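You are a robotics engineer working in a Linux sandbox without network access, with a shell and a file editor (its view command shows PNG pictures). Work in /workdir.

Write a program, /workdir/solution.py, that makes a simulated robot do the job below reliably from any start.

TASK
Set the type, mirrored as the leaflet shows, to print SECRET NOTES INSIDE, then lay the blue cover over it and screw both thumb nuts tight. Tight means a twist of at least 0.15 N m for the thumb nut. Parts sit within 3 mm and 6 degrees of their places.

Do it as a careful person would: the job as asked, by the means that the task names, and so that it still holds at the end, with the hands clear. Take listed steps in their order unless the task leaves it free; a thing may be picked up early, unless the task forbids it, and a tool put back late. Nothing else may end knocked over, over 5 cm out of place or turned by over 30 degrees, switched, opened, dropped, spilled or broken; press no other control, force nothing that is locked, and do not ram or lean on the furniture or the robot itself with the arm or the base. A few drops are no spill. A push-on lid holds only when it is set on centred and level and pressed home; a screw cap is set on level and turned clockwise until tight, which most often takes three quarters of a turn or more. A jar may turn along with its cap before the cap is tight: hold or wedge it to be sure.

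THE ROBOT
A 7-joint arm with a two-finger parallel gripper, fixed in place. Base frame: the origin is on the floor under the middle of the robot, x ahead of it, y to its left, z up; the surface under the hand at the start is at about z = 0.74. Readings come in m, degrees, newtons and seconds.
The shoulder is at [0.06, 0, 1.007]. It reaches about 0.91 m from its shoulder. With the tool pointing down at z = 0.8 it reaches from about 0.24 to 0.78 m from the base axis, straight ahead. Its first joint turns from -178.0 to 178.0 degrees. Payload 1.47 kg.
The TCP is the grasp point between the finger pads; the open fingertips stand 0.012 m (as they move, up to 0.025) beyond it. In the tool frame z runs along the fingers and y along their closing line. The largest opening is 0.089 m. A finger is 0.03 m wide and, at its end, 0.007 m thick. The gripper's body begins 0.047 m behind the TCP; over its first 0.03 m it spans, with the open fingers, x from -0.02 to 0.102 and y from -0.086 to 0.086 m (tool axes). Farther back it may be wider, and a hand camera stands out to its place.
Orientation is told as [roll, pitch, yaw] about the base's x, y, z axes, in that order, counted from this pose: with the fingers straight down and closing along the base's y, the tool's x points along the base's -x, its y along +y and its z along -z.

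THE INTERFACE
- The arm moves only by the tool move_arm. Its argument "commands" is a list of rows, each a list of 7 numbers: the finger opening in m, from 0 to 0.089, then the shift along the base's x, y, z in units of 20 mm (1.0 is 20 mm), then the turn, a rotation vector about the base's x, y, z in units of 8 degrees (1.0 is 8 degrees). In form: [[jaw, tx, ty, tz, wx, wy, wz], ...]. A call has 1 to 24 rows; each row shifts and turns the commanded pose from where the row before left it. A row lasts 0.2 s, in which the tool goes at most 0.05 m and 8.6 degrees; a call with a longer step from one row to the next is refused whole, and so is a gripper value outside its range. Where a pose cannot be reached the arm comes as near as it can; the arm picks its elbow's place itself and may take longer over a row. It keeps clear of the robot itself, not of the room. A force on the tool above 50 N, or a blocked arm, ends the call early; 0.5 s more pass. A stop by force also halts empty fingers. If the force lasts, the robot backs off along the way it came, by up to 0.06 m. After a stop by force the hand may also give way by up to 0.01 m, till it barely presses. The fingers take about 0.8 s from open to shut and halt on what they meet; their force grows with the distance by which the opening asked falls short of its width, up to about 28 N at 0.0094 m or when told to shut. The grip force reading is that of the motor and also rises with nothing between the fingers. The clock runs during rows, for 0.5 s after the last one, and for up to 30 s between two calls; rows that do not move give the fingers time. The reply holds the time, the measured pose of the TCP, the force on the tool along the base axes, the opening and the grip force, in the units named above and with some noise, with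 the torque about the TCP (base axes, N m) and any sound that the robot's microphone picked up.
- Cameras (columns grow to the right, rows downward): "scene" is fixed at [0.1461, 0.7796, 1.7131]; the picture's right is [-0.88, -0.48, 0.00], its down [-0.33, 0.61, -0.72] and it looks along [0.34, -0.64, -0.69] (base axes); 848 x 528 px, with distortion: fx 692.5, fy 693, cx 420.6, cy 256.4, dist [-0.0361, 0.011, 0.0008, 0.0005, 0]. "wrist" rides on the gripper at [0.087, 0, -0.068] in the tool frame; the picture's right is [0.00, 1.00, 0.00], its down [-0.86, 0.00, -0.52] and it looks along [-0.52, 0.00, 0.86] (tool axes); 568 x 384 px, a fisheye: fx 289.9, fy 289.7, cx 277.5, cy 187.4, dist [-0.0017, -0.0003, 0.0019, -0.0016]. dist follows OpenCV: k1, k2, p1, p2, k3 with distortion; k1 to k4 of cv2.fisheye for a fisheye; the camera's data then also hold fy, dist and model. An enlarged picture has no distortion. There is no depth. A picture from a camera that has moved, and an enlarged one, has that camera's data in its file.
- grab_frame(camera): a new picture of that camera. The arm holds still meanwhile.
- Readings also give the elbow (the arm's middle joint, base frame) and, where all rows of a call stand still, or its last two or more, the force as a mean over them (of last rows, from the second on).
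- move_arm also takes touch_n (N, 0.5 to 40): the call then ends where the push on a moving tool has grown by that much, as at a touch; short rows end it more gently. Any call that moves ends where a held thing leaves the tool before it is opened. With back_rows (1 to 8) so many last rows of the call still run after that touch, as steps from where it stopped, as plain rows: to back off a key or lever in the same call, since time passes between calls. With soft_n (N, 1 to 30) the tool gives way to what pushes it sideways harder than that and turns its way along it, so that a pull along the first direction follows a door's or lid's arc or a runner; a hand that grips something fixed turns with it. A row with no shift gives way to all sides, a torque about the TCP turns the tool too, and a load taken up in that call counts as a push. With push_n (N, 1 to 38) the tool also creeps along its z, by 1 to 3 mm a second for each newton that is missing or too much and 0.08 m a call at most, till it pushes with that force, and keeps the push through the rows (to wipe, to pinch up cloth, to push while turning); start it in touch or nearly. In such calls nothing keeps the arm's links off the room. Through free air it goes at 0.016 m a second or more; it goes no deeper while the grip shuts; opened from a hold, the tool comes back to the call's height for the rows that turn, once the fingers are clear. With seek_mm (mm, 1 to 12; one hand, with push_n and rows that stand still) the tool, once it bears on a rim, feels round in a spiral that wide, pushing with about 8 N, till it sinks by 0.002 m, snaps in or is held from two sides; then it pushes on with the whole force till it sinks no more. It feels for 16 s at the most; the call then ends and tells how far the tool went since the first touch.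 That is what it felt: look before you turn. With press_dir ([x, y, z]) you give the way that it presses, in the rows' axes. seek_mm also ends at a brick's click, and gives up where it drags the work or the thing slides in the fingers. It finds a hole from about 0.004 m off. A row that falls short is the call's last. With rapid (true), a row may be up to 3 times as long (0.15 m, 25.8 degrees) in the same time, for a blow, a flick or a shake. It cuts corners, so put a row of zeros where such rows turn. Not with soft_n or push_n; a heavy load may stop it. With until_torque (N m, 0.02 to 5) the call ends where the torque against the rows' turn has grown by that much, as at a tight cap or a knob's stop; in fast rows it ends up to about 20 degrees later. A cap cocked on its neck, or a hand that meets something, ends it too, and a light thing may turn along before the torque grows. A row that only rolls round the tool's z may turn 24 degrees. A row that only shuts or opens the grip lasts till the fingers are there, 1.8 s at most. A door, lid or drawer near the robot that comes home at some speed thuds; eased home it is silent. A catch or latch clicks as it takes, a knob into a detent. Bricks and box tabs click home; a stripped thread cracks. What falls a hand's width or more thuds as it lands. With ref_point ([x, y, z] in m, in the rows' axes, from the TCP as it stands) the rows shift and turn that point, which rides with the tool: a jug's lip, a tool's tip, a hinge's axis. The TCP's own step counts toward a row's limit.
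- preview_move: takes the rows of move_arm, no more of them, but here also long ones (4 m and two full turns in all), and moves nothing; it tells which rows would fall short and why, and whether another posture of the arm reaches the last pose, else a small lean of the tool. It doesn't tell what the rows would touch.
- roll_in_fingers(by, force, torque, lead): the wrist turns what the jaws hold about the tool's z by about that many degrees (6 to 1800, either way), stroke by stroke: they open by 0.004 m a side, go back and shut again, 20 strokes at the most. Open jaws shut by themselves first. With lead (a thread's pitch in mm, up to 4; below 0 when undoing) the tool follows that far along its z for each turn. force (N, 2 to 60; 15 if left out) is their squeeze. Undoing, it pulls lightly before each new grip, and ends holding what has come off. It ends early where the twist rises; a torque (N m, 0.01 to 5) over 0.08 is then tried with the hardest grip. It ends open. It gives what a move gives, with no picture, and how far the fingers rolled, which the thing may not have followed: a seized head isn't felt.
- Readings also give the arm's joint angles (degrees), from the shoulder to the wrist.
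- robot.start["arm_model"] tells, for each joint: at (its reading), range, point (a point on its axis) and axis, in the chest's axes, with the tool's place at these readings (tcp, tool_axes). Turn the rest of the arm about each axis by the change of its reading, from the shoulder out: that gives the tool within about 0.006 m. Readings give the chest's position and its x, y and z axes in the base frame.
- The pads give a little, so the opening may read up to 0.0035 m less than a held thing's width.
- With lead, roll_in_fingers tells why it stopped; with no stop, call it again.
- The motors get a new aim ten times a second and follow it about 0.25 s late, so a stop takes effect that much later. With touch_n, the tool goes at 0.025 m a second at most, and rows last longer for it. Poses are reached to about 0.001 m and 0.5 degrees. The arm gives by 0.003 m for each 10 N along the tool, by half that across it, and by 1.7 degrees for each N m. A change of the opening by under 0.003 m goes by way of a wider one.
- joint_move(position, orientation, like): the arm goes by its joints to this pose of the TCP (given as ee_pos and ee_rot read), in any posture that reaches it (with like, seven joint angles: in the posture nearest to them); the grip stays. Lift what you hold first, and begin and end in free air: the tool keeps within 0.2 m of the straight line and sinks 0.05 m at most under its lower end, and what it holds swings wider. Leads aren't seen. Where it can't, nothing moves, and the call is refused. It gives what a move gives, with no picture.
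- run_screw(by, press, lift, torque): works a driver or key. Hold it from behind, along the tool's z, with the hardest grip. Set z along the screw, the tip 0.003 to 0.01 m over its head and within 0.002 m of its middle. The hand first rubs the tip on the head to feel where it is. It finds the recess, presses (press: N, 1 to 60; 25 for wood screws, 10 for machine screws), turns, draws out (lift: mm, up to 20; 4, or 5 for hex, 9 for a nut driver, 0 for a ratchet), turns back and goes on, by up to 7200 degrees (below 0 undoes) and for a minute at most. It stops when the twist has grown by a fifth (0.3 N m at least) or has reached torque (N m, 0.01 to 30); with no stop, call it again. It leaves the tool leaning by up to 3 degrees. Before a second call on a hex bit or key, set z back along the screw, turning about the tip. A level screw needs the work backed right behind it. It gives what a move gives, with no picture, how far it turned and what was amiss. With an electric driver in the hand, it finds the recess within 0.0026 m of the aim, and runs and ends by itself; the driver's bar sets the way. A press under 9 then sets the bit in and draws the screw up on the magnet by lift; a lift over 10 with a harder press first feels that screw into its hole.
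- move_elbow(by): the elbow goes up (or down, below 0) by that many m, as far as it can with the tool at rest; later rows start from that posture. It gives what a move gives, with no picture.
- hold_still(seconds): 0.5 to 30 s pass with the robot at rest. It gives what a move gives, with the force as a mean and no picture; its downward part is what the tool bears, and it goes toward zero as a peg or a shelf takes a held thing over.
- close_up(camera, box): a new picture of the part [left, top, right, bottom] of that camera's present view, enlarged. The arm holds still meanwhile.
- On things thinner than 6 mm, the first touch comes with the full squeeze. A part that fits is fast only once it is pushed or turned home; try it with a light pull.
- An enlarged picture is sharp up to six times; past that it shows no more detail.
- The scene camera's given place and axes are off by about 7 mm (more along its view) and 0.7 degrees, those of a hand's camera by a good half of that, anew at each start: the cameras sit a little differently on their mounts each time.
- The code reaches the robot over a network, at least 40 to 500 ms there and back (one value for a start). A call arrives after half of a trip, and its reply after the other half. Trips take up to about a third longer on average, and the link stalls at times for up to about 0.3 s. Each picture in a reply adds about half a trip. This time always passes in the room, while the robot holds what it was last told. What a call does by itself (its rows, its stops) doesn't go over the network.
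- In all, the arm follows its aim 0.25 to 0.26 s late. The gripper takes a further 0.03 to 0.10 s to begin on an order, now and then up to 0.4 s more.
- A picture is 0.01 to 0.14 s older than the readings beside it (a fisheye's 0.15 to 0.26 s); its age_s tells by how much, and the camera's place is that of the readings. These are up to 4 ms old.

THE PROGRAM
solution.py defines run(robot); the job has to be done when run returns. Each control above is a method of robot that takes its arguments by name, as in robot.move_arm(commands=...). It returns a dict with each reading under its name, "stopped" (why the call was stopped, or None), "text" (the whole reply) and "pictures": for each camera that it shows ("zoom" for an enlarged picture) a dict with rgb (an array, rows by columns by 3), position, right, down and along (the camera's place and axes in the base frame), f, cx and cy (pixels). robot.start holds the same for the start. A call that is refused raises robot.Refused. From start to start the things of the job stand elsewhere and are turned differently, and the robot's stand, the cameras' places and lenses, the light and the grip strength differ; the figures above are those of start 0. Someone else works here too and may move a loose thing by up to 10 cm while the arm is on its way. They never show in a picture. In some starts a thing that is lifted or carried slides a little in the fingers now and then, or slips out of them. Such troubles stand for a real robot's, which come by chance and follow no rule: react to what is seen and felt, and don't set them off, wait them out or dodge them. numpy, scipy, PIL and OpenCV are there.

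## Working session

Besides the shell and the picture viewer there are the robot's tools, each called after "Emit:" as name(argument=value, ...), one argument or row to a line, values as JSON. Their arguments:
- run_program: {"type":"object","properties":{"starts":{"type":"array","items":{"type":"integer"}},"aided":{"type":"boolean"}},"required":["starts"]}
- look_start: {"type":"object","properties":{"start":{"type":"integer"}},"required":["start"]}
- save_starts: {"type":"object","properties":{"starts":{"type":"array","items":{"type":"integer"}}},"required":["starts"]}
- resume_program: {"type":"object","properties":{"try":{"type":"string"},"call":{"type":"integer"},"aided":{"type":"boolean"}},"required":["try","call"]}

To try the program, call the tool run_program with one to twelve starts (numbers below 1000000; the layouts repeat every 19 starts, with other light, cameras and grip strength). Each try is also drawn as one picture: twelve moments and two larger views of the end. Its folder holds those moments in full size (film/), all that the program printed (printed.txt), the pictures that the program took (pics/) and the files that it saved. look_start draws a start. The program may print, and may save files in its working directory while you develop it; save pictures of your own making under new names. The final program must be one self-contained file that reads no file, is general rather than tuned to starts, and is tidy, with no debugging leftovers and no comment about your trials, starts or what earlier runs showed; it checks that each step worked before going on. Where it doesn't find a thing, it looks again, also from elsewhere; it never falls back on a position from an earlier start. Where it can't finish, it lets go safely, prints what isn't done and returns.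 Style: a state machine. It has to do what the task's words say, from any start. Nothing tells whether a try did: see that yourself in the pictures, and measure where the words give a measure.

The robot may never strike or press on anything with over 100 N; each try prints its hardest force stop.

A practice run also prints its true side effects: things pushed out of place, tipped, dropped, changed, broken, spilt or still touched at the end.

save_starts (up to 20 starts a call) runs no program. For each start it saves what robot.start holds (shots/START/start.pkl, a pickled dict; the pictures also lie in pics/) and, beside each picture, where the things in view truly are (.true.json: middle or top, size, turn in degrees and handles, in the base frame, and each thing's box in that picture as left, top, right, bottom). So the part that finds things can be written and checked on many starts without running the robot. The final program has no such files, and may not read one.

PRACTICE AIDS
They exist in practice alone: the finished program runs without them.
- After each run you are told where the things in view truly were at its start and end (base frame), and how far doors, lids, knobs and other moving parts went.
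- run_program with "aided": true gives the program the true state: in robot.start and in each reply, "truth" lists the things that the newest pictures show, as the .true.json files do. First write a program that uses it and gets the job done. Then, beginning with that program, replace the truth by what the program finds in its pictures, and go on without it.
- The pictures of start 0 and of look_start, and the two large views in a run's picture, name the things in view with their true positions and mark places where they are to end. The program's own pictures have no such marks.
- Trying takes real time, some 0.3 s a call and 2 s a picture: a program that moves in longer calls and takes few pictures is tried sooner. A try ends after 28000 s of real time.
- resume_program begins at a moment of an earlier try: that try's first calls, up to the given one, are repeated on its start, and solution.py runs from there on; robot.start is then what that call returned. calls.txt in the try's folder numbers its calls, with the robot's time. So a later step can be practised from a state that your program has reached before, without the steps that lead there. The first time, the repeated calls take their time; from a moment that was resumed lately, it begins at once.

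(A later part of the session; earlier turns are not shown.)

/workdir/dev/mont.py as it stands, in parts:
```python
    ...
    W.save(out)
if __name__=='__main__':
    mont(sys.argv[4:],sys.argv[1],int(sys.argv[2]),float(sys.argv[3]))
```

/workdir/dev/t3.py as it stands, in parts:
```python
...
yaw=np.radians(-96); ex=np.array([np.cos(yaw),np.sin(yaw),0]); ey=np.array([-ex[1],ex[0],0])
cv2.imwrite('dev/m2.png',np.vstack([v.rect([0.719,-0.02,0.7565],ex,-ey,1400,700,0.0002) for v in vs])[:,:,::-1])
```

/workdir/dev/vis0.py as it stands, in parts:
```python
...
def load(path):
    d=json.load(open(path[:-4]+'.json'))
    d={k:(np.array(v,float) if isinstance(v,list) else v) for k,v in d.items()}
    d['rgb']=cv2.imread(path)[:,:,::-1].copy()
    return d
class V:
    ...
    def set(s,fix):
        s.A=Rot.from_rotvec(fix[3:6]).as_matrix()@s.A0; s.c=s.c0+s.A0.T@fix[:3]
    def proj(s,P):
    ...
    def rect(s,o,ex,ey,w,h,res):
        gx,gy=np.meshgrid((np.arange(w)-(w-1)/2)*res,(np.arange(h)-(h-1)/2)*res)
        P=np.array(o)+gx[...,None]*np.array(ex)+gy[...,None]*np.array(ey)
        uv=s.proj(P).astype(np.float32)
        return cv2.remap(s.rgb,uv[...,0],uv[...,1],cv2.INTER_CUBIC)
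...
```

View /workdir/dev/m.png

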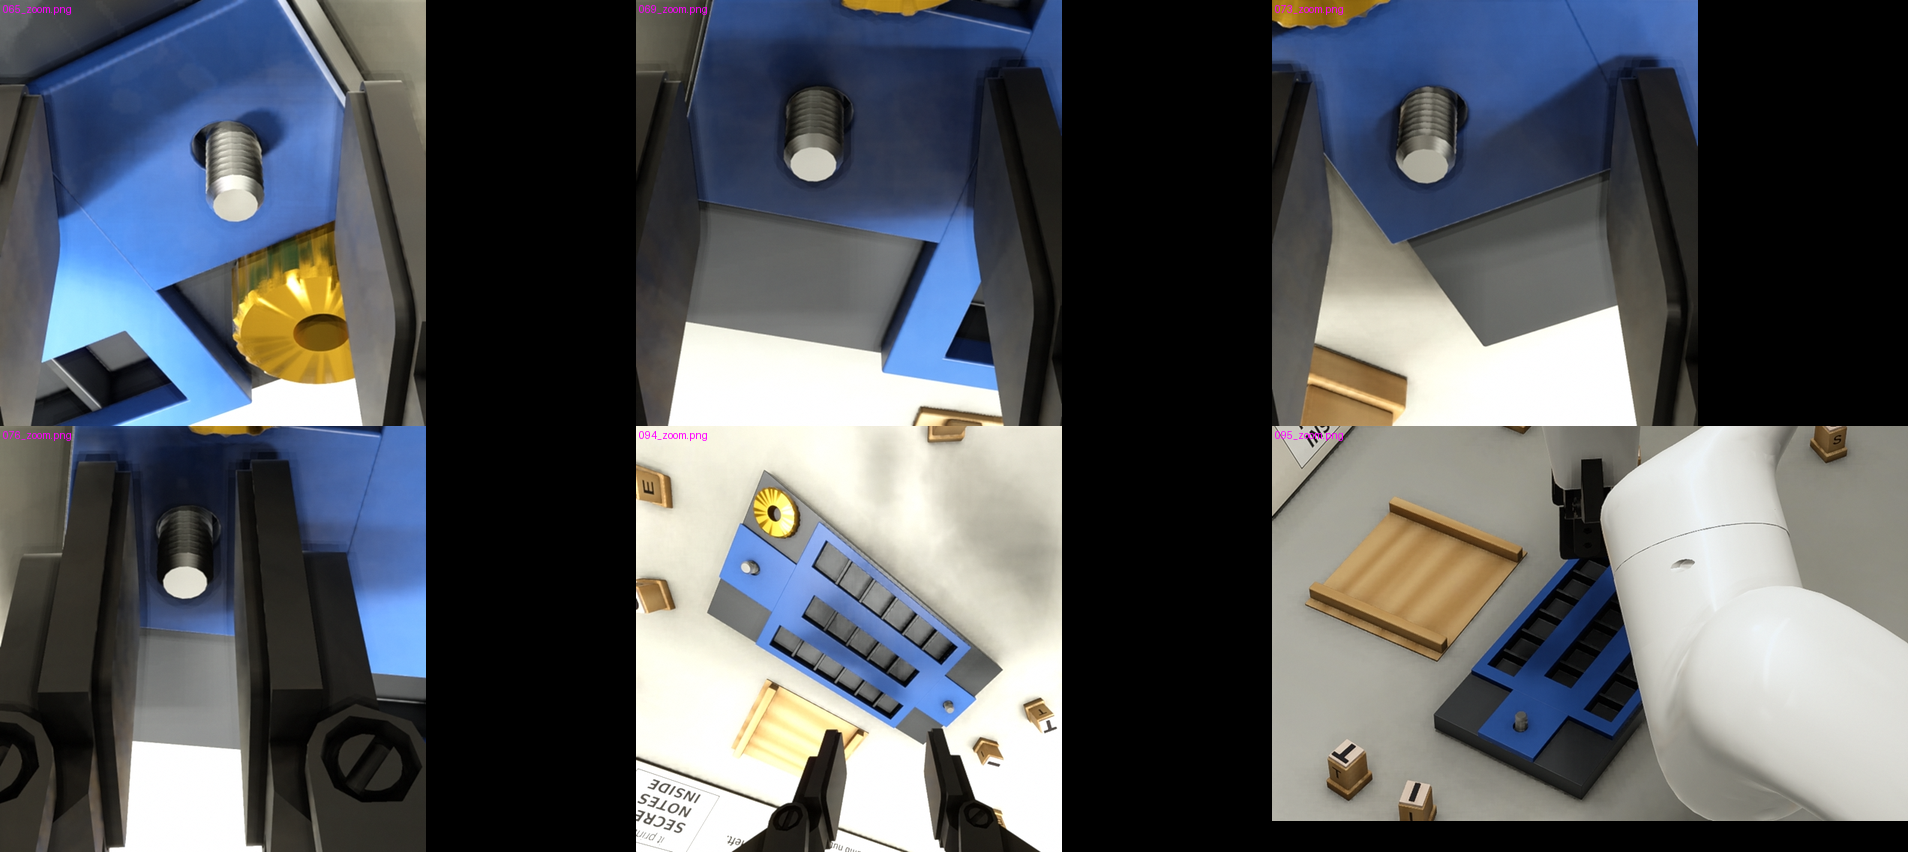

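```bash
cd /workdir; cat > dev/t7.py <<'EOF'
import sys; sys.path.insert(0,'dev')
from vis0 import *
def scene_fix(i):
    v=V(load(f'shots/{i}/pics/000_scene.png')); T=json.load(open(f'shots/{i}/pics/000_scene.true.json'))['things']
    P=np.array([t['centre'] for t in T]); B=np.array([t['box'] for t in T],float); uv=(B[:,:2]+B[:,2:])/2
    def f(x): v.set(x); return np.r_[(v.proj(P)-uv).ravel(),x[:3]/0.01,x[3:]/0.012]
    s=least_squares(f,np.zeros(6),x_scale=0.01,loss='soft_l1'); v.set(s.x); return v,s.x
if __name__=='__main__':
    v,fx=scene_fix(0); print(fx)
    z=V(load('runs/003_start0/pics/001_zoom.png'),fx)
    uv=np.array([(201,249),(498,15),(640,258),(407,515)])
    def fr(x):
        ex=np.array([np.sin(x[2]),-np.cos(x[2]),0]); back=np.array([np.cos(x[2]),np.sin(x[2]),0]); up=back*np.sin(x[3])+[0,0,np.cos(x[3])]
        return np.array([x[0],x[1],0.741]),ex,up
    def f(x):
        o,ex,up=fr(x); return (z.proj(np.array([o+a*x[4]/2*ex+b*x[5]*up for a,b in ((-1,1),(1,1),(1,0),(-1,0))]))-uv).ravel()
    s=least_squares(f,[0.83,0,0,0.5,0.35,0.28]); print(s.x,np.degrees(s.x[2:4]),s.fun)
    o,ex,up=fr(s.x); im=z.rect(o+up*0.15,ex,-up,900,700,0.0005); cv2.imwrite('dev/m.png',im[:,:,::-1])
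    ims=[]
    for i in range(19):
        v,fx=scene_fix(i); im=v.rect([0.65,0.0,0.755],[0,-1,0],[-1,0,0],420,280,0.0028).copy()
        for y in np.arange(-0.5,0.51,0.1): cv2.line(im,(int(210-y/0.0028),0),(int(210-y/0.0028),6 if abs(y)>0.01 else 280),(255,0,0),1)
        for x in np.arange(0.3,1.01,0.1): cv2.line(im,(0,int(140-(x-0.65)/0.0028)),(8 if abs(x-0.8)>0.01 else 420,int(140-(x-0.65)/0.0028)),(255,0,0),1)
        cv2.circle(im,(210,int(140+0.59/0.0028)),int(0.71/0.0028),(0,200,0),1)
        cv2.putText(im,str(i),(12,22),0,0.7,(255,255,0),2); ims.append(im)
    ims.append(ims[0]*0)
    cv2.imwrite('dev/m2.png',np.vstack([np.hstack(ims[k*4:k*4+4]) for k in range(5)])[:,:,::-1])
EOF
python3 dev/t7.py
```

```text
[ 0.00298172 -0.00951171  0.00351297  0.00144809  0.00641372  0.0146273 ]
[0.83459898 0.03934346 0.0430308  0.51536275 0.41864094 0.30465322] [ 2.46548342 29.52811031] [ 0.3028127  -1.03520424 -0.18062816  1.02005632  0.04427895 -1.05578887
 -0.21328275  1.108785  ]
```

View /workdir/dev/m.png

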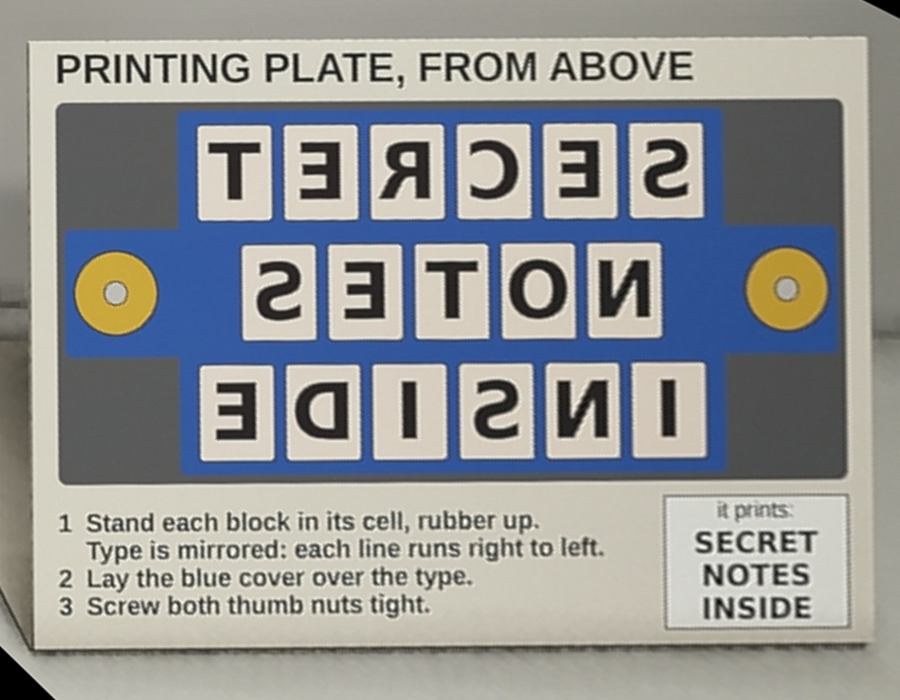

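View /workdir/dev/m2.png

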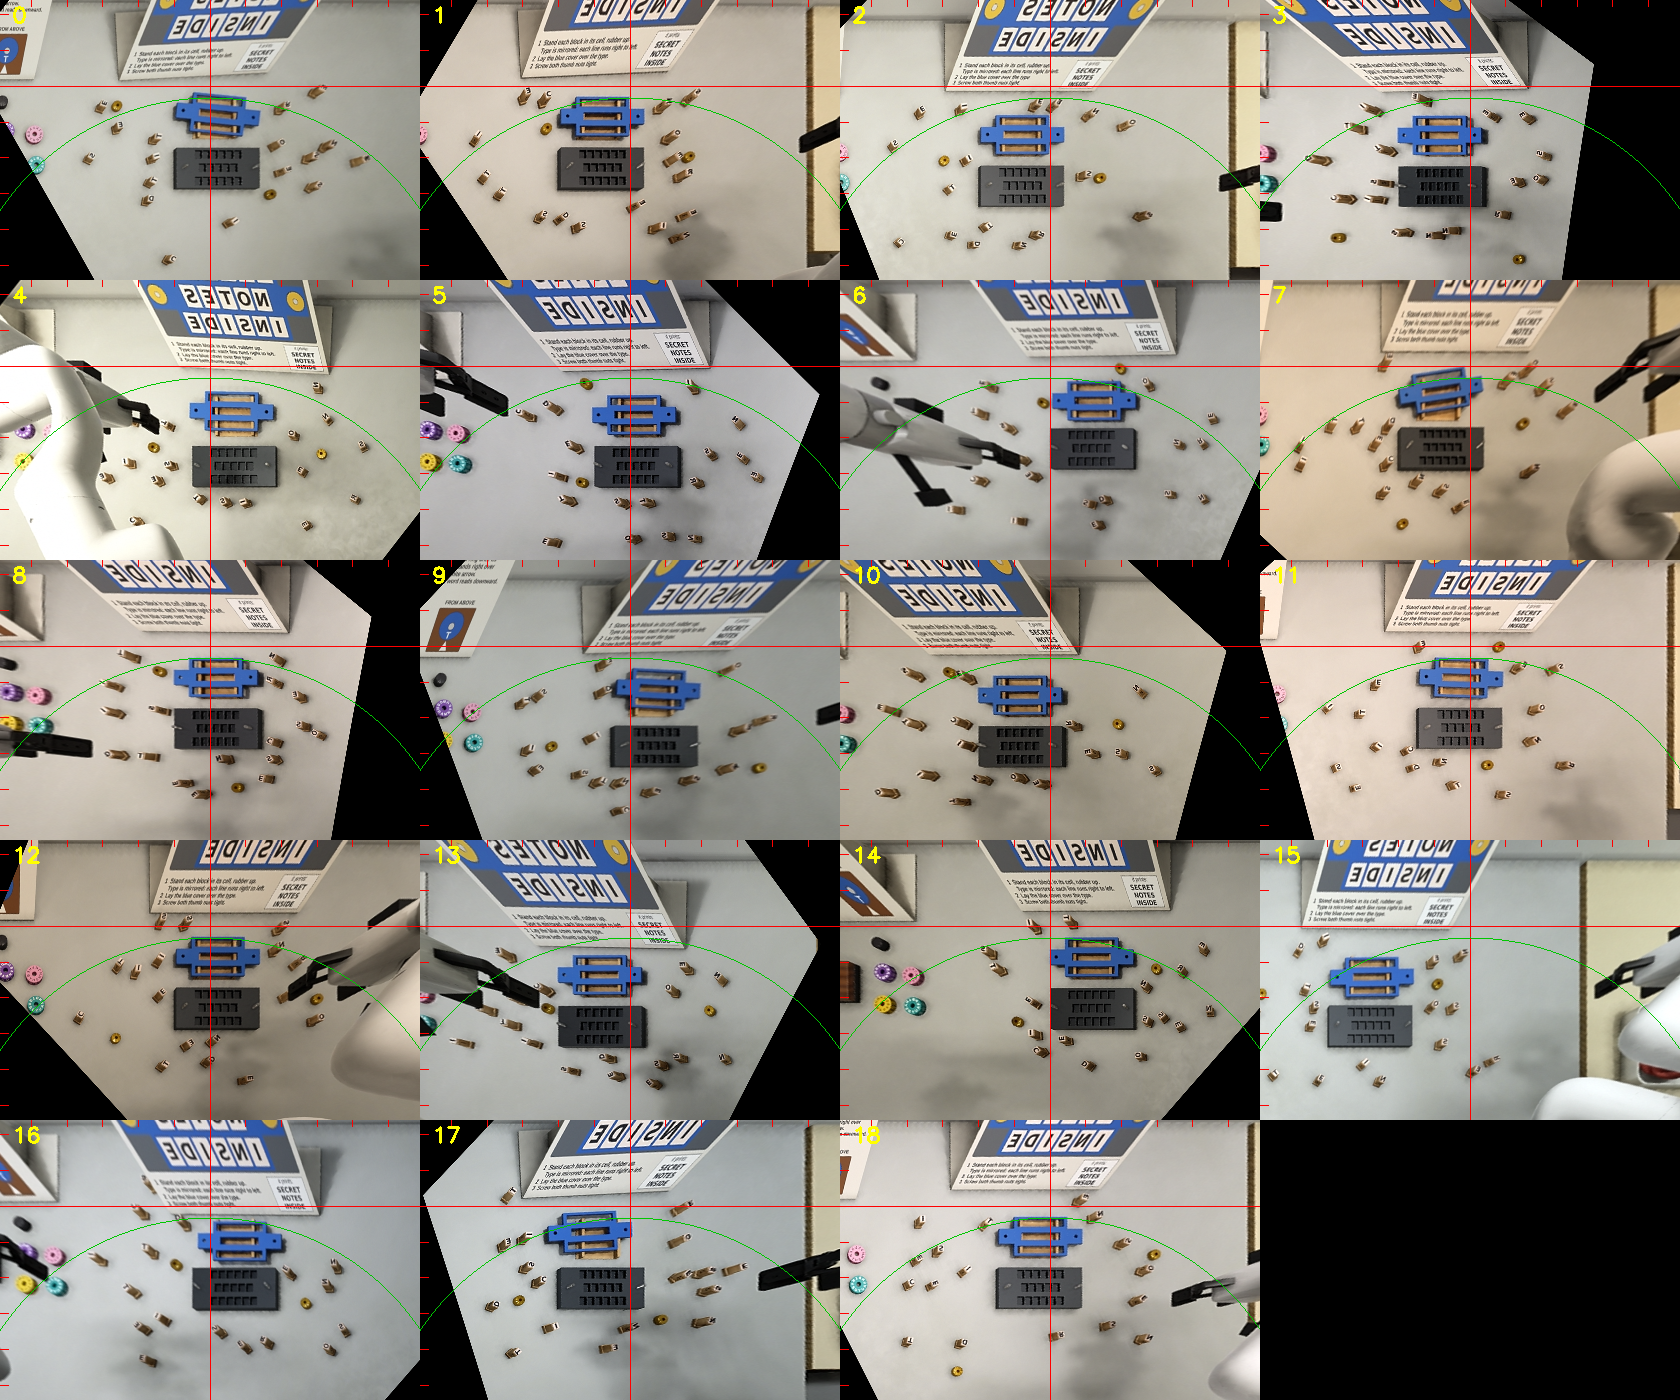

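```bash
cd /workdir; ls; ls dev runs; cat dev/vis0.py; cat dev/explib.py; cat solution.py
```

```text
dev
pics
runs
shots
solution.py
start0
dev:
explib.py
fix0.npy
fix0g.npy
m.png
m2.png
mont.py
scenes_a.png
scenes_b.png
scenes_c.png
t1.py
t2.py
t3.py
t4.py
t5.py
t6.py
t7.py
vis0.py

runs:
002_start1
003_start0
004_start0
005_start0
006_start0
007_start0
import numpy as np, json, cv2
from scipy.spatial.transform import Rotation as Rot
from scipy.optimize import least_squares
from scipy.ndimage import map_coordinates
def load(path):
    d=json.load(open(path[:-4]+'.json'))
    d={k:(np.array(v,float) if isinstance(v,list) else v) for k,v in d.items()}
    d['rgb']=cv2.imread(path)[:,:,::-1].copy()
    return d
class V:
    def __init__(s,d,fix=np.zeros(6)):
        s.d=d; s.rgb=d['rgb']; A=np.array([d['right'],d['down'],d['along']],float); u,_,vt=np.linalg.svd(A); s.A0=u@vt; s.c0=np.array(d['position'],float); s.set(fix)
        s.img=cv2.GaussianBlur(s.rgb.astype(np.float32),(0,0),0.6)
    def set(s,fix):
        s.A=Rot.from_rotvec(fix[3:6]).as_matrix()@s.A0; s.c=s.c0+s.A0.T@fix[:3]
    def proj(s,P):
        d=s.d; q=(np.asarray(P)-s.c)@s.A.T
        x=q[...,0]/q[...,2];y=q[...,1]/q[...,2]
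        m=d.get('model')
        if m=='fisheye':
            r=np.hypot(q[...,0],q[...,1])+1e-12; t=np.arctan2(r,q[...,2]); k=d['dist']; td=t*(1+k[0]*t**2+k[1]*t**4+k[2]*t**6+k[3]*t**8); x=q[...,0]/r*td;y=q[...,1]/r*td
        elif m:
            k=d['dist']; r2=x*x+y*y; g=1+k[0]*r2+k[1]*r2**2+k[4]*r2**3
            x,y=x*g+2*k[2]*x*y+k[3]*(r2+2*x*x), y*g+k[2]*(r2+2*y*y)+2*k[3]*x*y
        return np.stack([d['f']*x+d['cx'],d.get('fy',d['f'])*y+d['cy']],-1)
    def ray(s,u,v):
        d=s.d; assert not d.get('model')
        return np.array([(u-d['cx'])/d['f'],(v-d['cy'])/d['f'],1])@s.A
    def hit(s,u,v,z):
        r=s.ray(u,v); return s.c+r*(z-s.c[2])/r[2]
    def rect(s,o,ex,ey,w,h,res):
        gx,gy=np.meshgrid((np.arange(w)-(w-1)/2)*res,(np.arange(h)-(h-1)/2)*res)
        P=np.array(o)+gx[...,None]*np.array(ex)+gy[...,None]*np.array(ey)
        uv=s.proj(P).astype(np.float32)
        return cv2.remap(s.rgb,uv[...,0],uv[...,1],cv2.INTER_CUBIC)
def measure(v,P,T,O,reach,chan,sign):
    """sign>0: chan rises along O"""
    uv=v.proj(P); t=v.proj(P+T*1e-4)-uv; t/=np.linalg.norm(t,axis=1,keepdims=True)
    n=np.c_[-t[:,1],t[:,0]]; o=v.proj(P+O*1e-4)-uv; n*=np.sign((n*o).sum(1))[:,None]
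    s=np.arange(-reach,reach+0.01,0.25)
    prof=0
    for k in (-1.5,0,1.5):
        q=uv[:,None]+s[None,:,None]*n[:,None]+k*t[:,None]
        prof=prof+map_coordinates(chan,[q[...,1],q[...,0]],order=1,cval=np.nan)/3
    g=np.gradient(prof,axis=1)*4
    from scipy.ndimage import gaussian_filter1d
    g=gaussian_filter1d(g,2,axis=1)
    g=g*np.reshape(sign,(-1,1)) if np.any(sign) else np.abs(g)
    ok=np.isfinite(g).all(1); g=np.nan_to_num(g)
    i=g.argmax(1).clip(1,len(s)-2); r=np.arange(len(P))
    a,b,c=g[r,i-1],g[r,i],g[r,i+1]
    off=s[i]+0.25*np.clip(0.5*(a-c)/(a-2*b+c-1e-9),-1,1)
    ok&=(i>1)&(i<len(s)-2)
    return uv+off[:,None]*n,n,b*ok
import numpy as np, time, pickle
from scipy.spatial.transform import Rotation as Rot
R0=np.diag([-1.,1.,-1.])
def rot_of(r): return Rot.from_euler('xyz',r['ee_rot'],degrees=True)
class Arm:
    def __init__(s,robot):
        s.r=robot; s.last=robot.start; s.p=np.array(robot.start['ee_pos'],float); s.R=rot_of(robot.start); s.jaw=0.089
    def rows(s,p,R,jaw,step=0.04,ang=8.0):
        d=np.array(p)-s.p; w=np.degrees((R*s.R.inv()).as_rotvec())
        n=max(1,int(np.ceil(max(np.linalg.norm(d)/step,np.linalg.norm(w)/ang))))
        return [[jaw,*(d/n/0.02),*(w/n/8)] for _ in range(n)]
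    def go(s,p,rpy=(0,0,0),jaw=None,step=0.04,verbose=True,**kw):
        if jaw is not None: s.jaw=jaw
        R=Rot.from_euler('xyz',rpy,degrees=True) if not isinstance(rpy,Rot) else rpy
        rows=[[float(x) for x in r] for r in s.rows(p,R,s.jaw,step)]
        for i in range(0,len(rows),24):
            t=time.time()
            s.last=s.r.move_arm(commands=rows[i:i+24],**kw)
            if verbose: print('go',np.round(p,4),rpy,'dt',round(time.time()-t,2),list(s.last['pictures']),s.last['stopped'],'\n',s.last['text'])
        s.p=np.array(p,float); s.R=R
        return s.last
    def jm(s,p,yaw,pitch=0):
        az=np.degrees(np.arctan2(p[1],p[0]-0.06))
        q7=(az-yaw+180+180)%360-180
        s.last=s.r.joint_move(position=[float(x) for x in p],orientation=[0,pitch,yaw],like=[az,20,0,100,0,70,q7])
        print('jm',p,yaw,s.last['text'])
        s.p=np.array(p,float); s.R=Rot.from_euler('xyz',[0,pitch,yaw],degrees=True)
    def pix(s,P):
        R=rot_of(s.last).as_matrix()@R0; c=np.array(s.last['ee_pos'])+R@[0.087,0,-0.068]
        A=np.array([[0,1,0],[-0.8558,0,-0.5172],[-0.5172,0,0.8558]])@R.T
        q=(np.atleast_2d(P)-c)@A.T
        r=np.hypot(q[:,0],q[:,1]); th=np.arctan2(r,q[:,2])
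        return np.c_[277.5+289.9*th*q[:,0]/r,187.4+289.7*th*q[:,1]/r]
    def zoom(s,P,half,name=''):
        u,v=s.pix(P)[0]
        box=[int(max(0,u-half)),int(max(0,v-half)),int(min(568,u+half)),int(min(384,v+half))]
        r=s.r.close_up(camera='wrist',box=box)
        z=r['pictures']['zoom']
        print('zoom',name,box,r['text'],z['f'],z['cx'],z['cy'],z['rgb'].shape,z['position'], [ (t['name'],t['centre'],t['size'],t['yaw']) for t in r.get('truth',[]) if t['name']!='type block'])
        return r
    def brief(s,tag=''):
        r=s.last
        extra=[l for l in r['text'].split('\n') if not any(l.startswith(k) for k in ('time','ee_pos','ee_rot','contact_f','ft_t','width','finger_f','joint','elbow','chest'))]
        print(tag,'t',r['time'],'p',r['ee_pos'],r['ee_rot'],'F',r['contact_force'],'T',r['ft_torque'],'w',r['width'],r['finger_force'],'q',r['joint angles'],extra)
    def g(s,p,rpy,tag='',**kw):
        s.go(p,rpy,verbose=False,**kw); s.brief(tag+' '+str(np.round(p,4)))
        if s.last['stopped']: s.p=np.array(s.last['ee_pos'])
    def fine(s,p,rpy,n=4,tol=0.0003):
        for k in range(n):
            e=np.array(p)-s.last['ee_pos']
            if np.linalg.norm(e[:2])<tol: break
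            s.g(s.p+0.7*e,rpy,'  fine')
    def still(s,jaw,n=1,**kw):
        s.jaw=jaw; s.last=s.r.move_arm(commands=[[jaw,0,0,0,0,0,0]]*n,**kw); s.brief('still %s'%kw)
import numpy as np, time, pickle
from scipy.spatial.transform import Rotation as Rot
R0=np.diag([-1.,1.,-1.])
def rot_of(r): return Rot.from_euler('xyz',r['ee_rot'],degrees=True)
class Arm:
    def __init__(s,robot):
        s.r=robot; s.last=robot.start; s.p=np.array(robot.start['ee_pos'],float); s.R=rot_of(robot.start); s.jaw=0.089
    def rows(s,p,R,jaw,step=0.04,ang=8.0):
        d=np.array(p)-s.p; w=np.degrees((R*s.R.inv()).as_rotvec())
        n=max(1,int(np.ceil(max(np.linalg.norm(d)/step,np.linalg.norm(w)/ang))))
        return [[jaw,*(d/n/0.02),*(w/n/8)] for _ in range(n)]
    def go(s,p,rpy=(0,0,0),jaw=None,step=0.04,verbose=True,**kw):
        if jaw is not None: s.jaw=jaw
        R=Rot.from_euler('xyz',rpy,degrees=True) if not isinstance(rpy,Rot) else rpy
        rows=[[float(x) for x in r] for r in s.rows(p,R,s.jaw,step)]
        for i in range(0,len(rows),24):
            t=time.time()
            s.last=s.r.move_arm(commands=rows[i:i+24],**kw)
            if verbose: print('go',np.round(p,4),rpy,'dt',round(time.time()-t,2),list(s.last['pictures']),s.last['stopped'],'\n',s.last['text'])
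        s.p=np.array(p,float); s.R=R
        return s.last
    def jm(s,p,yaw,pitch=0):
        az=np.degrees(np.arctan2(p[1],p[0]-0.06))
        q7=(az-yaw+180+180)%360-180
        s.last=s.r.joint_move(position=[float(x) for x in p],orientation=[0,pitch,yaw],like=[az,20,0,100,0,70,q7])
        print('jm',p,yaw,s.last['text'])
        s.p=np.array(p,float); s.R=Rot.from_euler('xyz',[0,pitch,yaw],degrees=True)
    def pix(s,P):
        R=rot_of(s.last).as_matrix()@R0; c=np.array(s.last['ee_pos'])+R@[0.087,0,-0.068]
        A=np.array([[0,1,0],[-0.8558,0,-0.5172],[-0.5172,0,0.8558]])@R.T
        q=(np.atleast_2d(P)-c)@A.T
        r=np.hypot(q[:,0],q[:,1]); th=np.arctan2(r,q[:,2])
        return np.c_[277.5+289.9*th*q[:,0]/r,187.4+289.7*th*q[:,1]/r]
    def zoom(s,P,half,name=''):
        u,v=s.pix(P)[0]
        box=[int(max(0,u-half)),int(max(0,v-half)),int(min(568,u+half)),int(min(384,v+half))]
        r=s.r.close_up(camera='wrist',box=box)
        z=r['pictures']['zoom']
        print('zoom',name,box,r['text'],z['f'],z['cx'],z['cy'],z['rgb'].shape,z['position'], [ (t['name'],t['centre'],t['size'],t['yaw']) for t in r.get('truth',[]) if t['name']!='type block'])
        return r
    def brief(s,tag=''):
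        r=s.last
        extra=[l for l in r['text'].split('\n') if not any(l.startswith(k) for k in ('time','ee_pos','ee_rot','contact_f','ft_t','width','finger_f','joint','elbow','chest'))]
        print(tag,'t',r['time'],'p',r['ee_pos'],r['ee_rot'],'F',r['contact_force'],'T',r['ft_torque'],'w',r['width'],r['finger_force'],'q',r['joint angles'],extra)
    def g(s,p,rpy,tag='',**kw):
        s.go(p,rpy,verbose=False,**kw); s.brief(tag+' '+str(np.round(p,4)))
        if s.last['stopped']: s.p=np.array(s.last['ee_pos'])
    def fine(s,p,rpy,n=4,tol=0.0003):
        for k in range(n):
            e=np.array(p)-s.last['ee_pos']
            if np.linalg.norm(e[:2])<tol: break
            s.g(s.p+0.7*e,rpy,'  fine')
    def still(s,jaw,n=1,**kw):
        s.jaw=jaw; s.last=s.r.move_arm(commands=[[jaw,0,0,0,0,0,0]]*n,**kw); s.brief('still %s'%kw)
def run(robot):
    a=Arm(robot); a.jaw=0.04
    a.brief('start')
    x,y=0.56965,-0.02027-0.098
    rpy=(0,0,90)
    for k in range(6):
        a.p=np.array(a.last['ee_pos']); a.R=rot_of(a.last)
        rpy=(0,0,a.last['ee_rot'][2])
        a.g([x,y,0.7875],rpy,jaw=0.04,touch_n=4,step=0.004); a.fine([x,y,0.7875],rpy,n=2)
        a.zoom([x,y,0.77],60,'before')
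        t=time.time()
        a.last=robot.roll_in_fingers(by=1080,torque=0.2); a.brief('roll %.1f'%(time.time()-t))
        if a.last['stopped']: break
    a.zoom([x,y,0.77],60,'rolled')
    a.p=np.array(a.last['ee_pos']); a.R=rot_of(a.last)
    a.still(0.0)
    for tq in (0.16,0.25,0.35):
        a.last=robot.move_arm(commands=[[0,0,0,0,0,0,-0.125]]*20,until_torque=tq); a.brief('twist')
        a.still(0.0,3)
        a.last=robot.move_arm(commands=[[0,0,0,0,0,0,0.1]]*2); a.brief('back')
    a.still(0.04)
    a.p=np.array(a.last['ee_pos']); a.R=rot_of(a.last)
    a.g(a.p+[0,0,0.07],a.R,'up')
    a.g(a.p,(0,0,180)); a.g(a.p,(0,0,-90))
    a.g([0.57,0.0,0.90],(0,0,-90)); r=a.zoom([0.57,-0.02,0.756],170,'plate')
    robot.close_up(camera='scene',box=[330,220,520,360])
```

```bash
cd /workdir; cat dev/t2.py; cat dev/t6.py; cat dev/t7.py; cat dev/mont.py
```

```text
import sys; sys.path.insert(0,'dev')
from vis0 import *
files=['runs/004_start0/pics/%03d_zoom.png'%i for i in (4,6,8,11,13,15,18,46,48)]+['runs/003_start0/pics/%03d_zoom.png'%i for i in (7,10,11,15)]+['runs/004_start0/pics/%03d_wrist.png'%i for i in (58,)]+['runs/003_start0/pics/%03d_wrist.png'%i for i in (5,9,13)]
files=[f for f in files if '003_start0/pics/011' not in f]+['runs/005_start0/pics/%03d_zoom.png'%i for i in (4,6,9,11)]
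vs=[V(load(f)) for f in files]
names='cx cy yaw zt hw hl px py cw cl depth zb'.split()
def model(x):
    cx,cy,yaw,zt,hw,hl,px,py,cw,cl,dep,zb=x[6:]
    P=[];T=[];O=[];K=[]
    def rect(c,a,b,z,kind,n):
        for (o,t,ha,hb) in (((1,0),(0,1),a,b),((-1,0),(0,1),a,b),((0,1),(1,0),b,a),((0,-1),(1,0),b,a)):
            for s in np.linspace(-0.7,0.7,n) if n<10 else np.linspace(-0.95,0.95,n):
                P.append([c[0]+o[0]*ha+t[0]*hb*s,c[1]+o[1]*ha+t[1]*hb*s,z]);T.append([*t,0]);O.append([*o,0]);K.append(kind)
    rect((0,0),hw,hl,zt,0,30); rect((0,0),hw,hl,zb,3,30)
    for r,n in ((-1,6),(0,5),(1,6)):
        for i in range(n):
            rect((r*px,(i-(n-1)/2)*py),cw/2,cl/2,zt,1,4)
            rect((r*px,(i-(n-1)/2)*py),cw/2,cl/2,zt-dep,2,4)
    R=Rot.from_rotvec([0,0,yaw]).as_matrix()
    return np.array(P)@R.T+[cx,cy,0],np.array(T)@R.T,np.array(O)@R.T,np.array(K)
x=np.r_[2.19e-3,0.4e-3,-8.2e-3,-4.7e-3,-6.2e-3,-10.6e-3,0.56967,-0.02028,0,0.7552,0.056,0.116,0.037,0.022,0.0236,0.0196,0.007,0.740]
for it,reach in enumerate((6,5,4,3,3,2,2)):
    P,T,O,K=model(x); M=[]
    for vi,v in enumerate(vs):
        v.set(x[:6]); d=v.c-P; dist=np.linalg.norm(d,axis=1); facing=(d*O).sum(1)/dist; sc=v.d['f']/dist
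        wall=np.abs(facing)*0.006*sc
        use=((K==0)&(facing<0))|((K==1)&(facing<0)&(wall>2.5))|((K==2)&(facing<0)&(wall>2.5)&(it>1))|((K==0)&(facing>0)&(wall>2)&(it>2))|((K==3)&(facing>0)&(wall>2)&(it>2))
        if it<2 and v.d['f']>1000: use[:]=False
        sign=np.where((K==2)|((K==0)&(facing>0)),-1,1)
        idx=np.where(use)[0]
        uv,n,g=measure(v,P[idx],T[idx],O[idx],reach*(2 if v.d['f']>1000 else 1),np.sqrt(v.img.mean(2)+5)*20,sign[idx])
        ok=g>5; M.append((idx[ok],uv[ok],n[ok]))
    def f(x,split=False):
        P=model(x)[0]; r=[]
        for v,(i,uv,n) in zip(vs,M):
            v.set(x[:6]); r.append(((v.proj(P[i])-uv)*n).sum(1))
        return r if split else np.concatenate(r)
    s=least_squares(f,x,x_scale=0.001,loss='cauchy',f_scale=0.4); x=s.x
    print((x[:3]*1000).round(2),np.degrees(x[3:6]).round(3),dict(zip(names,(x[6:]*1000).round(2).tolist())),np.median(np.abs(s.fun)).round(3))
for fn,r,(i,_,_) in zip(files,f(x,True),M): print(fn,len(r),np.median(np.abs(r)).round(2),[np.median(r[K[i]==k]).round(2).item() if (K[i]==k).any() else None for k in range(4)])
np.save('dev/fix0.npy',x)
import sys; sys.path.insert(0,'dev')
from vis0 import *
fix=np.load('dev/fix0.npy')[:6]
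files=['runs/004_start0/pics/%03d_zoom.png'%i for i in (4,6,15,18,46,48)]+['runs/003_start0/pics/%03d_zoom.png'%i for i in (7,15)]+['runs/003_start0/pics/013_wrist.png']
vs=[V(load(f),fix) for f in files]
names='cx cy yaw zt L l w tw s6 s5 sw py th'.split()
def model(x):
    cx,cy,yaw,zt,L,l,w,tw,s6,s5,sw,py,th=x
    segs=[]
    for a in (1,-1):
        segs+=[((a*L,-tw),(a*L,tw),(a,0)),((-l,a*w),(l,a*w),(0,a))]
        for b in (1,-1):
            segs+=[((a*l,b*tw),(a*L,b*tw),(0,b)),((a*l,b*tw),(a*l,b*w),(a,0))]
        for y,s in ((-py,s6),(0,s5),(py,s6)):
            segs+=[((-s,y+a*sw),(s,y+a*sw),(0,-a)),((a*s,y-sw),(a*s,y+sw),(-a,0))]
    P=[];T=[];O=[]
    for p,q,o in segs:
        for t in np.linspace(0.12,0.88,8):
            P.append([*(np.array(p)*(1-t)+np.array(q)*t),0]);O.append([*o,0]);T.append([-o[1],o[0],0])
    R=Rot.from_rotvec([0,0,yaw]).as_matrix()
    return np.array(P)@R.T+[cx,cy,zt],np.array(T)@R.T,np.array(O)@R.T
x=np.array([0.719,-0.02,np.radians(-95.7),0.7565,0.116,0.074,0.054,0.021,0.065,0.054,0.0105,0.037,0.004])
for reach in (6,4,3,2,2):
    P,T,O=model(x);M=[]
    for v in vs:
        fac=((v.c-P)*O).sum(1)>0
        Q=P-np.outer(fac,[0,0,x[-1]])
        im=v.img; ch=(im[...,2]-im[...,0])/(im.sum(2)+40)*400
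        uv,n,g=measure(v,Q,T,O,reach,ch,-np.ones(len(P))); ok=g>10
        M.append((ok,fac,uv,n))
    def f(x):
        P=model(x)[0]
        return np.concatenate([((v.proj(P-np.outer(fac,[0,0,x[-1]]))-uv)*n).sum(1)[ok] for v,(ok,fac,uv,n) in zip(vs,M)])
    s=least_squares(f,x,x_scale=0.001,loss='cauchy',f_scale=0.4);x=s.x
    print(dict(zip(names,(x*1000).round(2).tolist())),np.degrees(x[2]),np.median(np.abs(s.fun)),len(s.fun))
v=V(load('runs/004_start0/pics/038_zoom.png'),fix); print(v.hit(541,66,0.752),v.hit(526,46,0.740))
v=V(load('runs/004_start0/pics/011_zoom.png'),fix); print(v.hit(1612-1136,408,0.752))
import sys; sys.path.insert(0,'dev')
from vis0 import *
def scene_fix(i):
    v=V(load(f'shots/{i}/pics/000_scene.png')); T=json.load(open(f'shots/{i}/pics/000_scene.true.json'))['things']
    P=np.array([t['centre'] for t in T]); B=np.array([t['box'] for t in T],float); uv=(B[:,:2]+B[:,2:])/2
    def f(x): v.set(x); return np.r_[(v.proj(P)-uv).ravel(),x[:3]/0.01,x[3:]/0.012]
    s=least_squares(f,np.zeros(6),x_scale=0.01,loss='soft_l1'); v.set(s.x); return v,s.x
if __name__=='__main__':
    v,fx=scene_fix(0); print(fx)
    z=V(load('runs/003_start0/pics/001_zoom.png'),fx)
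    uv=np.array([(201,249),(498,15),(640,258),(407,515)])
    def fr(x):
        ex=np.array([np.sin(x[2]),-np.cos(x[2]),0]); back=np.array([np.cos(x[2]),np.sin(x[2]),0]); up=back*np.sin(x[3])+[0,0,np.cos(x[3])]
        return np.array([x[0],x[1],0.741]),ex,up
    def f(x):
        o,ex,up=fr(x); return (z.proj(np.array([o+a*x[4]/2*ex+b*x[5]*up for a,b in ((-1,1),(1,1),(1,0),(-1,0))]))-uv).ravel()
    s=least_squares(f,[0.83,0,0,0.5,0.35,0.28]); print(s.x,np.degrees(s.x[2:4]),s.fun)
    o,ex,up=fr(s.x); im=z.rect(o+up*0.15,ex,-up,900,700,0.0005); cv2.imwrite('dev/m.png',im[:,:,::-1])
    ims=[]
    for i in range(19):
        v,fx=scene_fix(i); im=v.rect([0.65,0.0,0.755],[0,-1,0],[-1,0,0],420,280,0.0028).copy()
        for y in np.arange(-0.5,0.51,0.1): cv2.line(im,(int(210-y/0.0028),0),(int(210-y/0.0028),6 if abs(y)>0.01 else 280),(255,0,0),1)
        for x in np.arange(0.3,1.01,0.1): cv2.line(im,(0,int(140-(x-0.65)/0.0028)),(8 if abs(x-0.8)>0.01 else 420,int(140-(x-0.65)/0.0028)),(255,0,0),1)
        cv2.circle(im,(210,int(140+0.59/0.0028)),int(0.71/0.0028),(0,200,0),1)
        cv2.putText(im,str(i),(12,22),0,0.7,(255,255,0),2); ims.append(im)
    ims.append(ims[0]*0)
    cv2.imwrite('dev/m2.png',np.vstack([np.hstack(ims[k*4:k*4+4]) for k in range(5)])[:,:,::-1])
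import sys
from PIL import Image, ImageDraw
def mont(files,out,cols=3,scale=1.0):
    ims=[Image.open(f).convert('RGB') for f in files]
    ims=[i.resize((int(i.width*scale),int(i.height*scale)),Image.LANCZOS) if scale!=1 else i for i in ims]
    w=max(i.width for i in ims);h=max(i.height for i in ims)
    rows=(len(ims)+cols-1)//cols
    W=Image.new('RGB',(w*cols,h*rows))
    d=ImageDraw.Draw(W)
    for k,i in enumerate(ims):
        W.paste(i,((k%cols)*w,(k//cols)*h)); d.text(((k%cols)*w+3,(k//cols)*h+3),files[k].split('/')[-1],fill=(255,0,255))
    W.save(out)
if __name__=='__main__':
    mont(sys.argv[4:],sys.argv[1],int(sys.argv[2]),float(sys.argv[3]))
```

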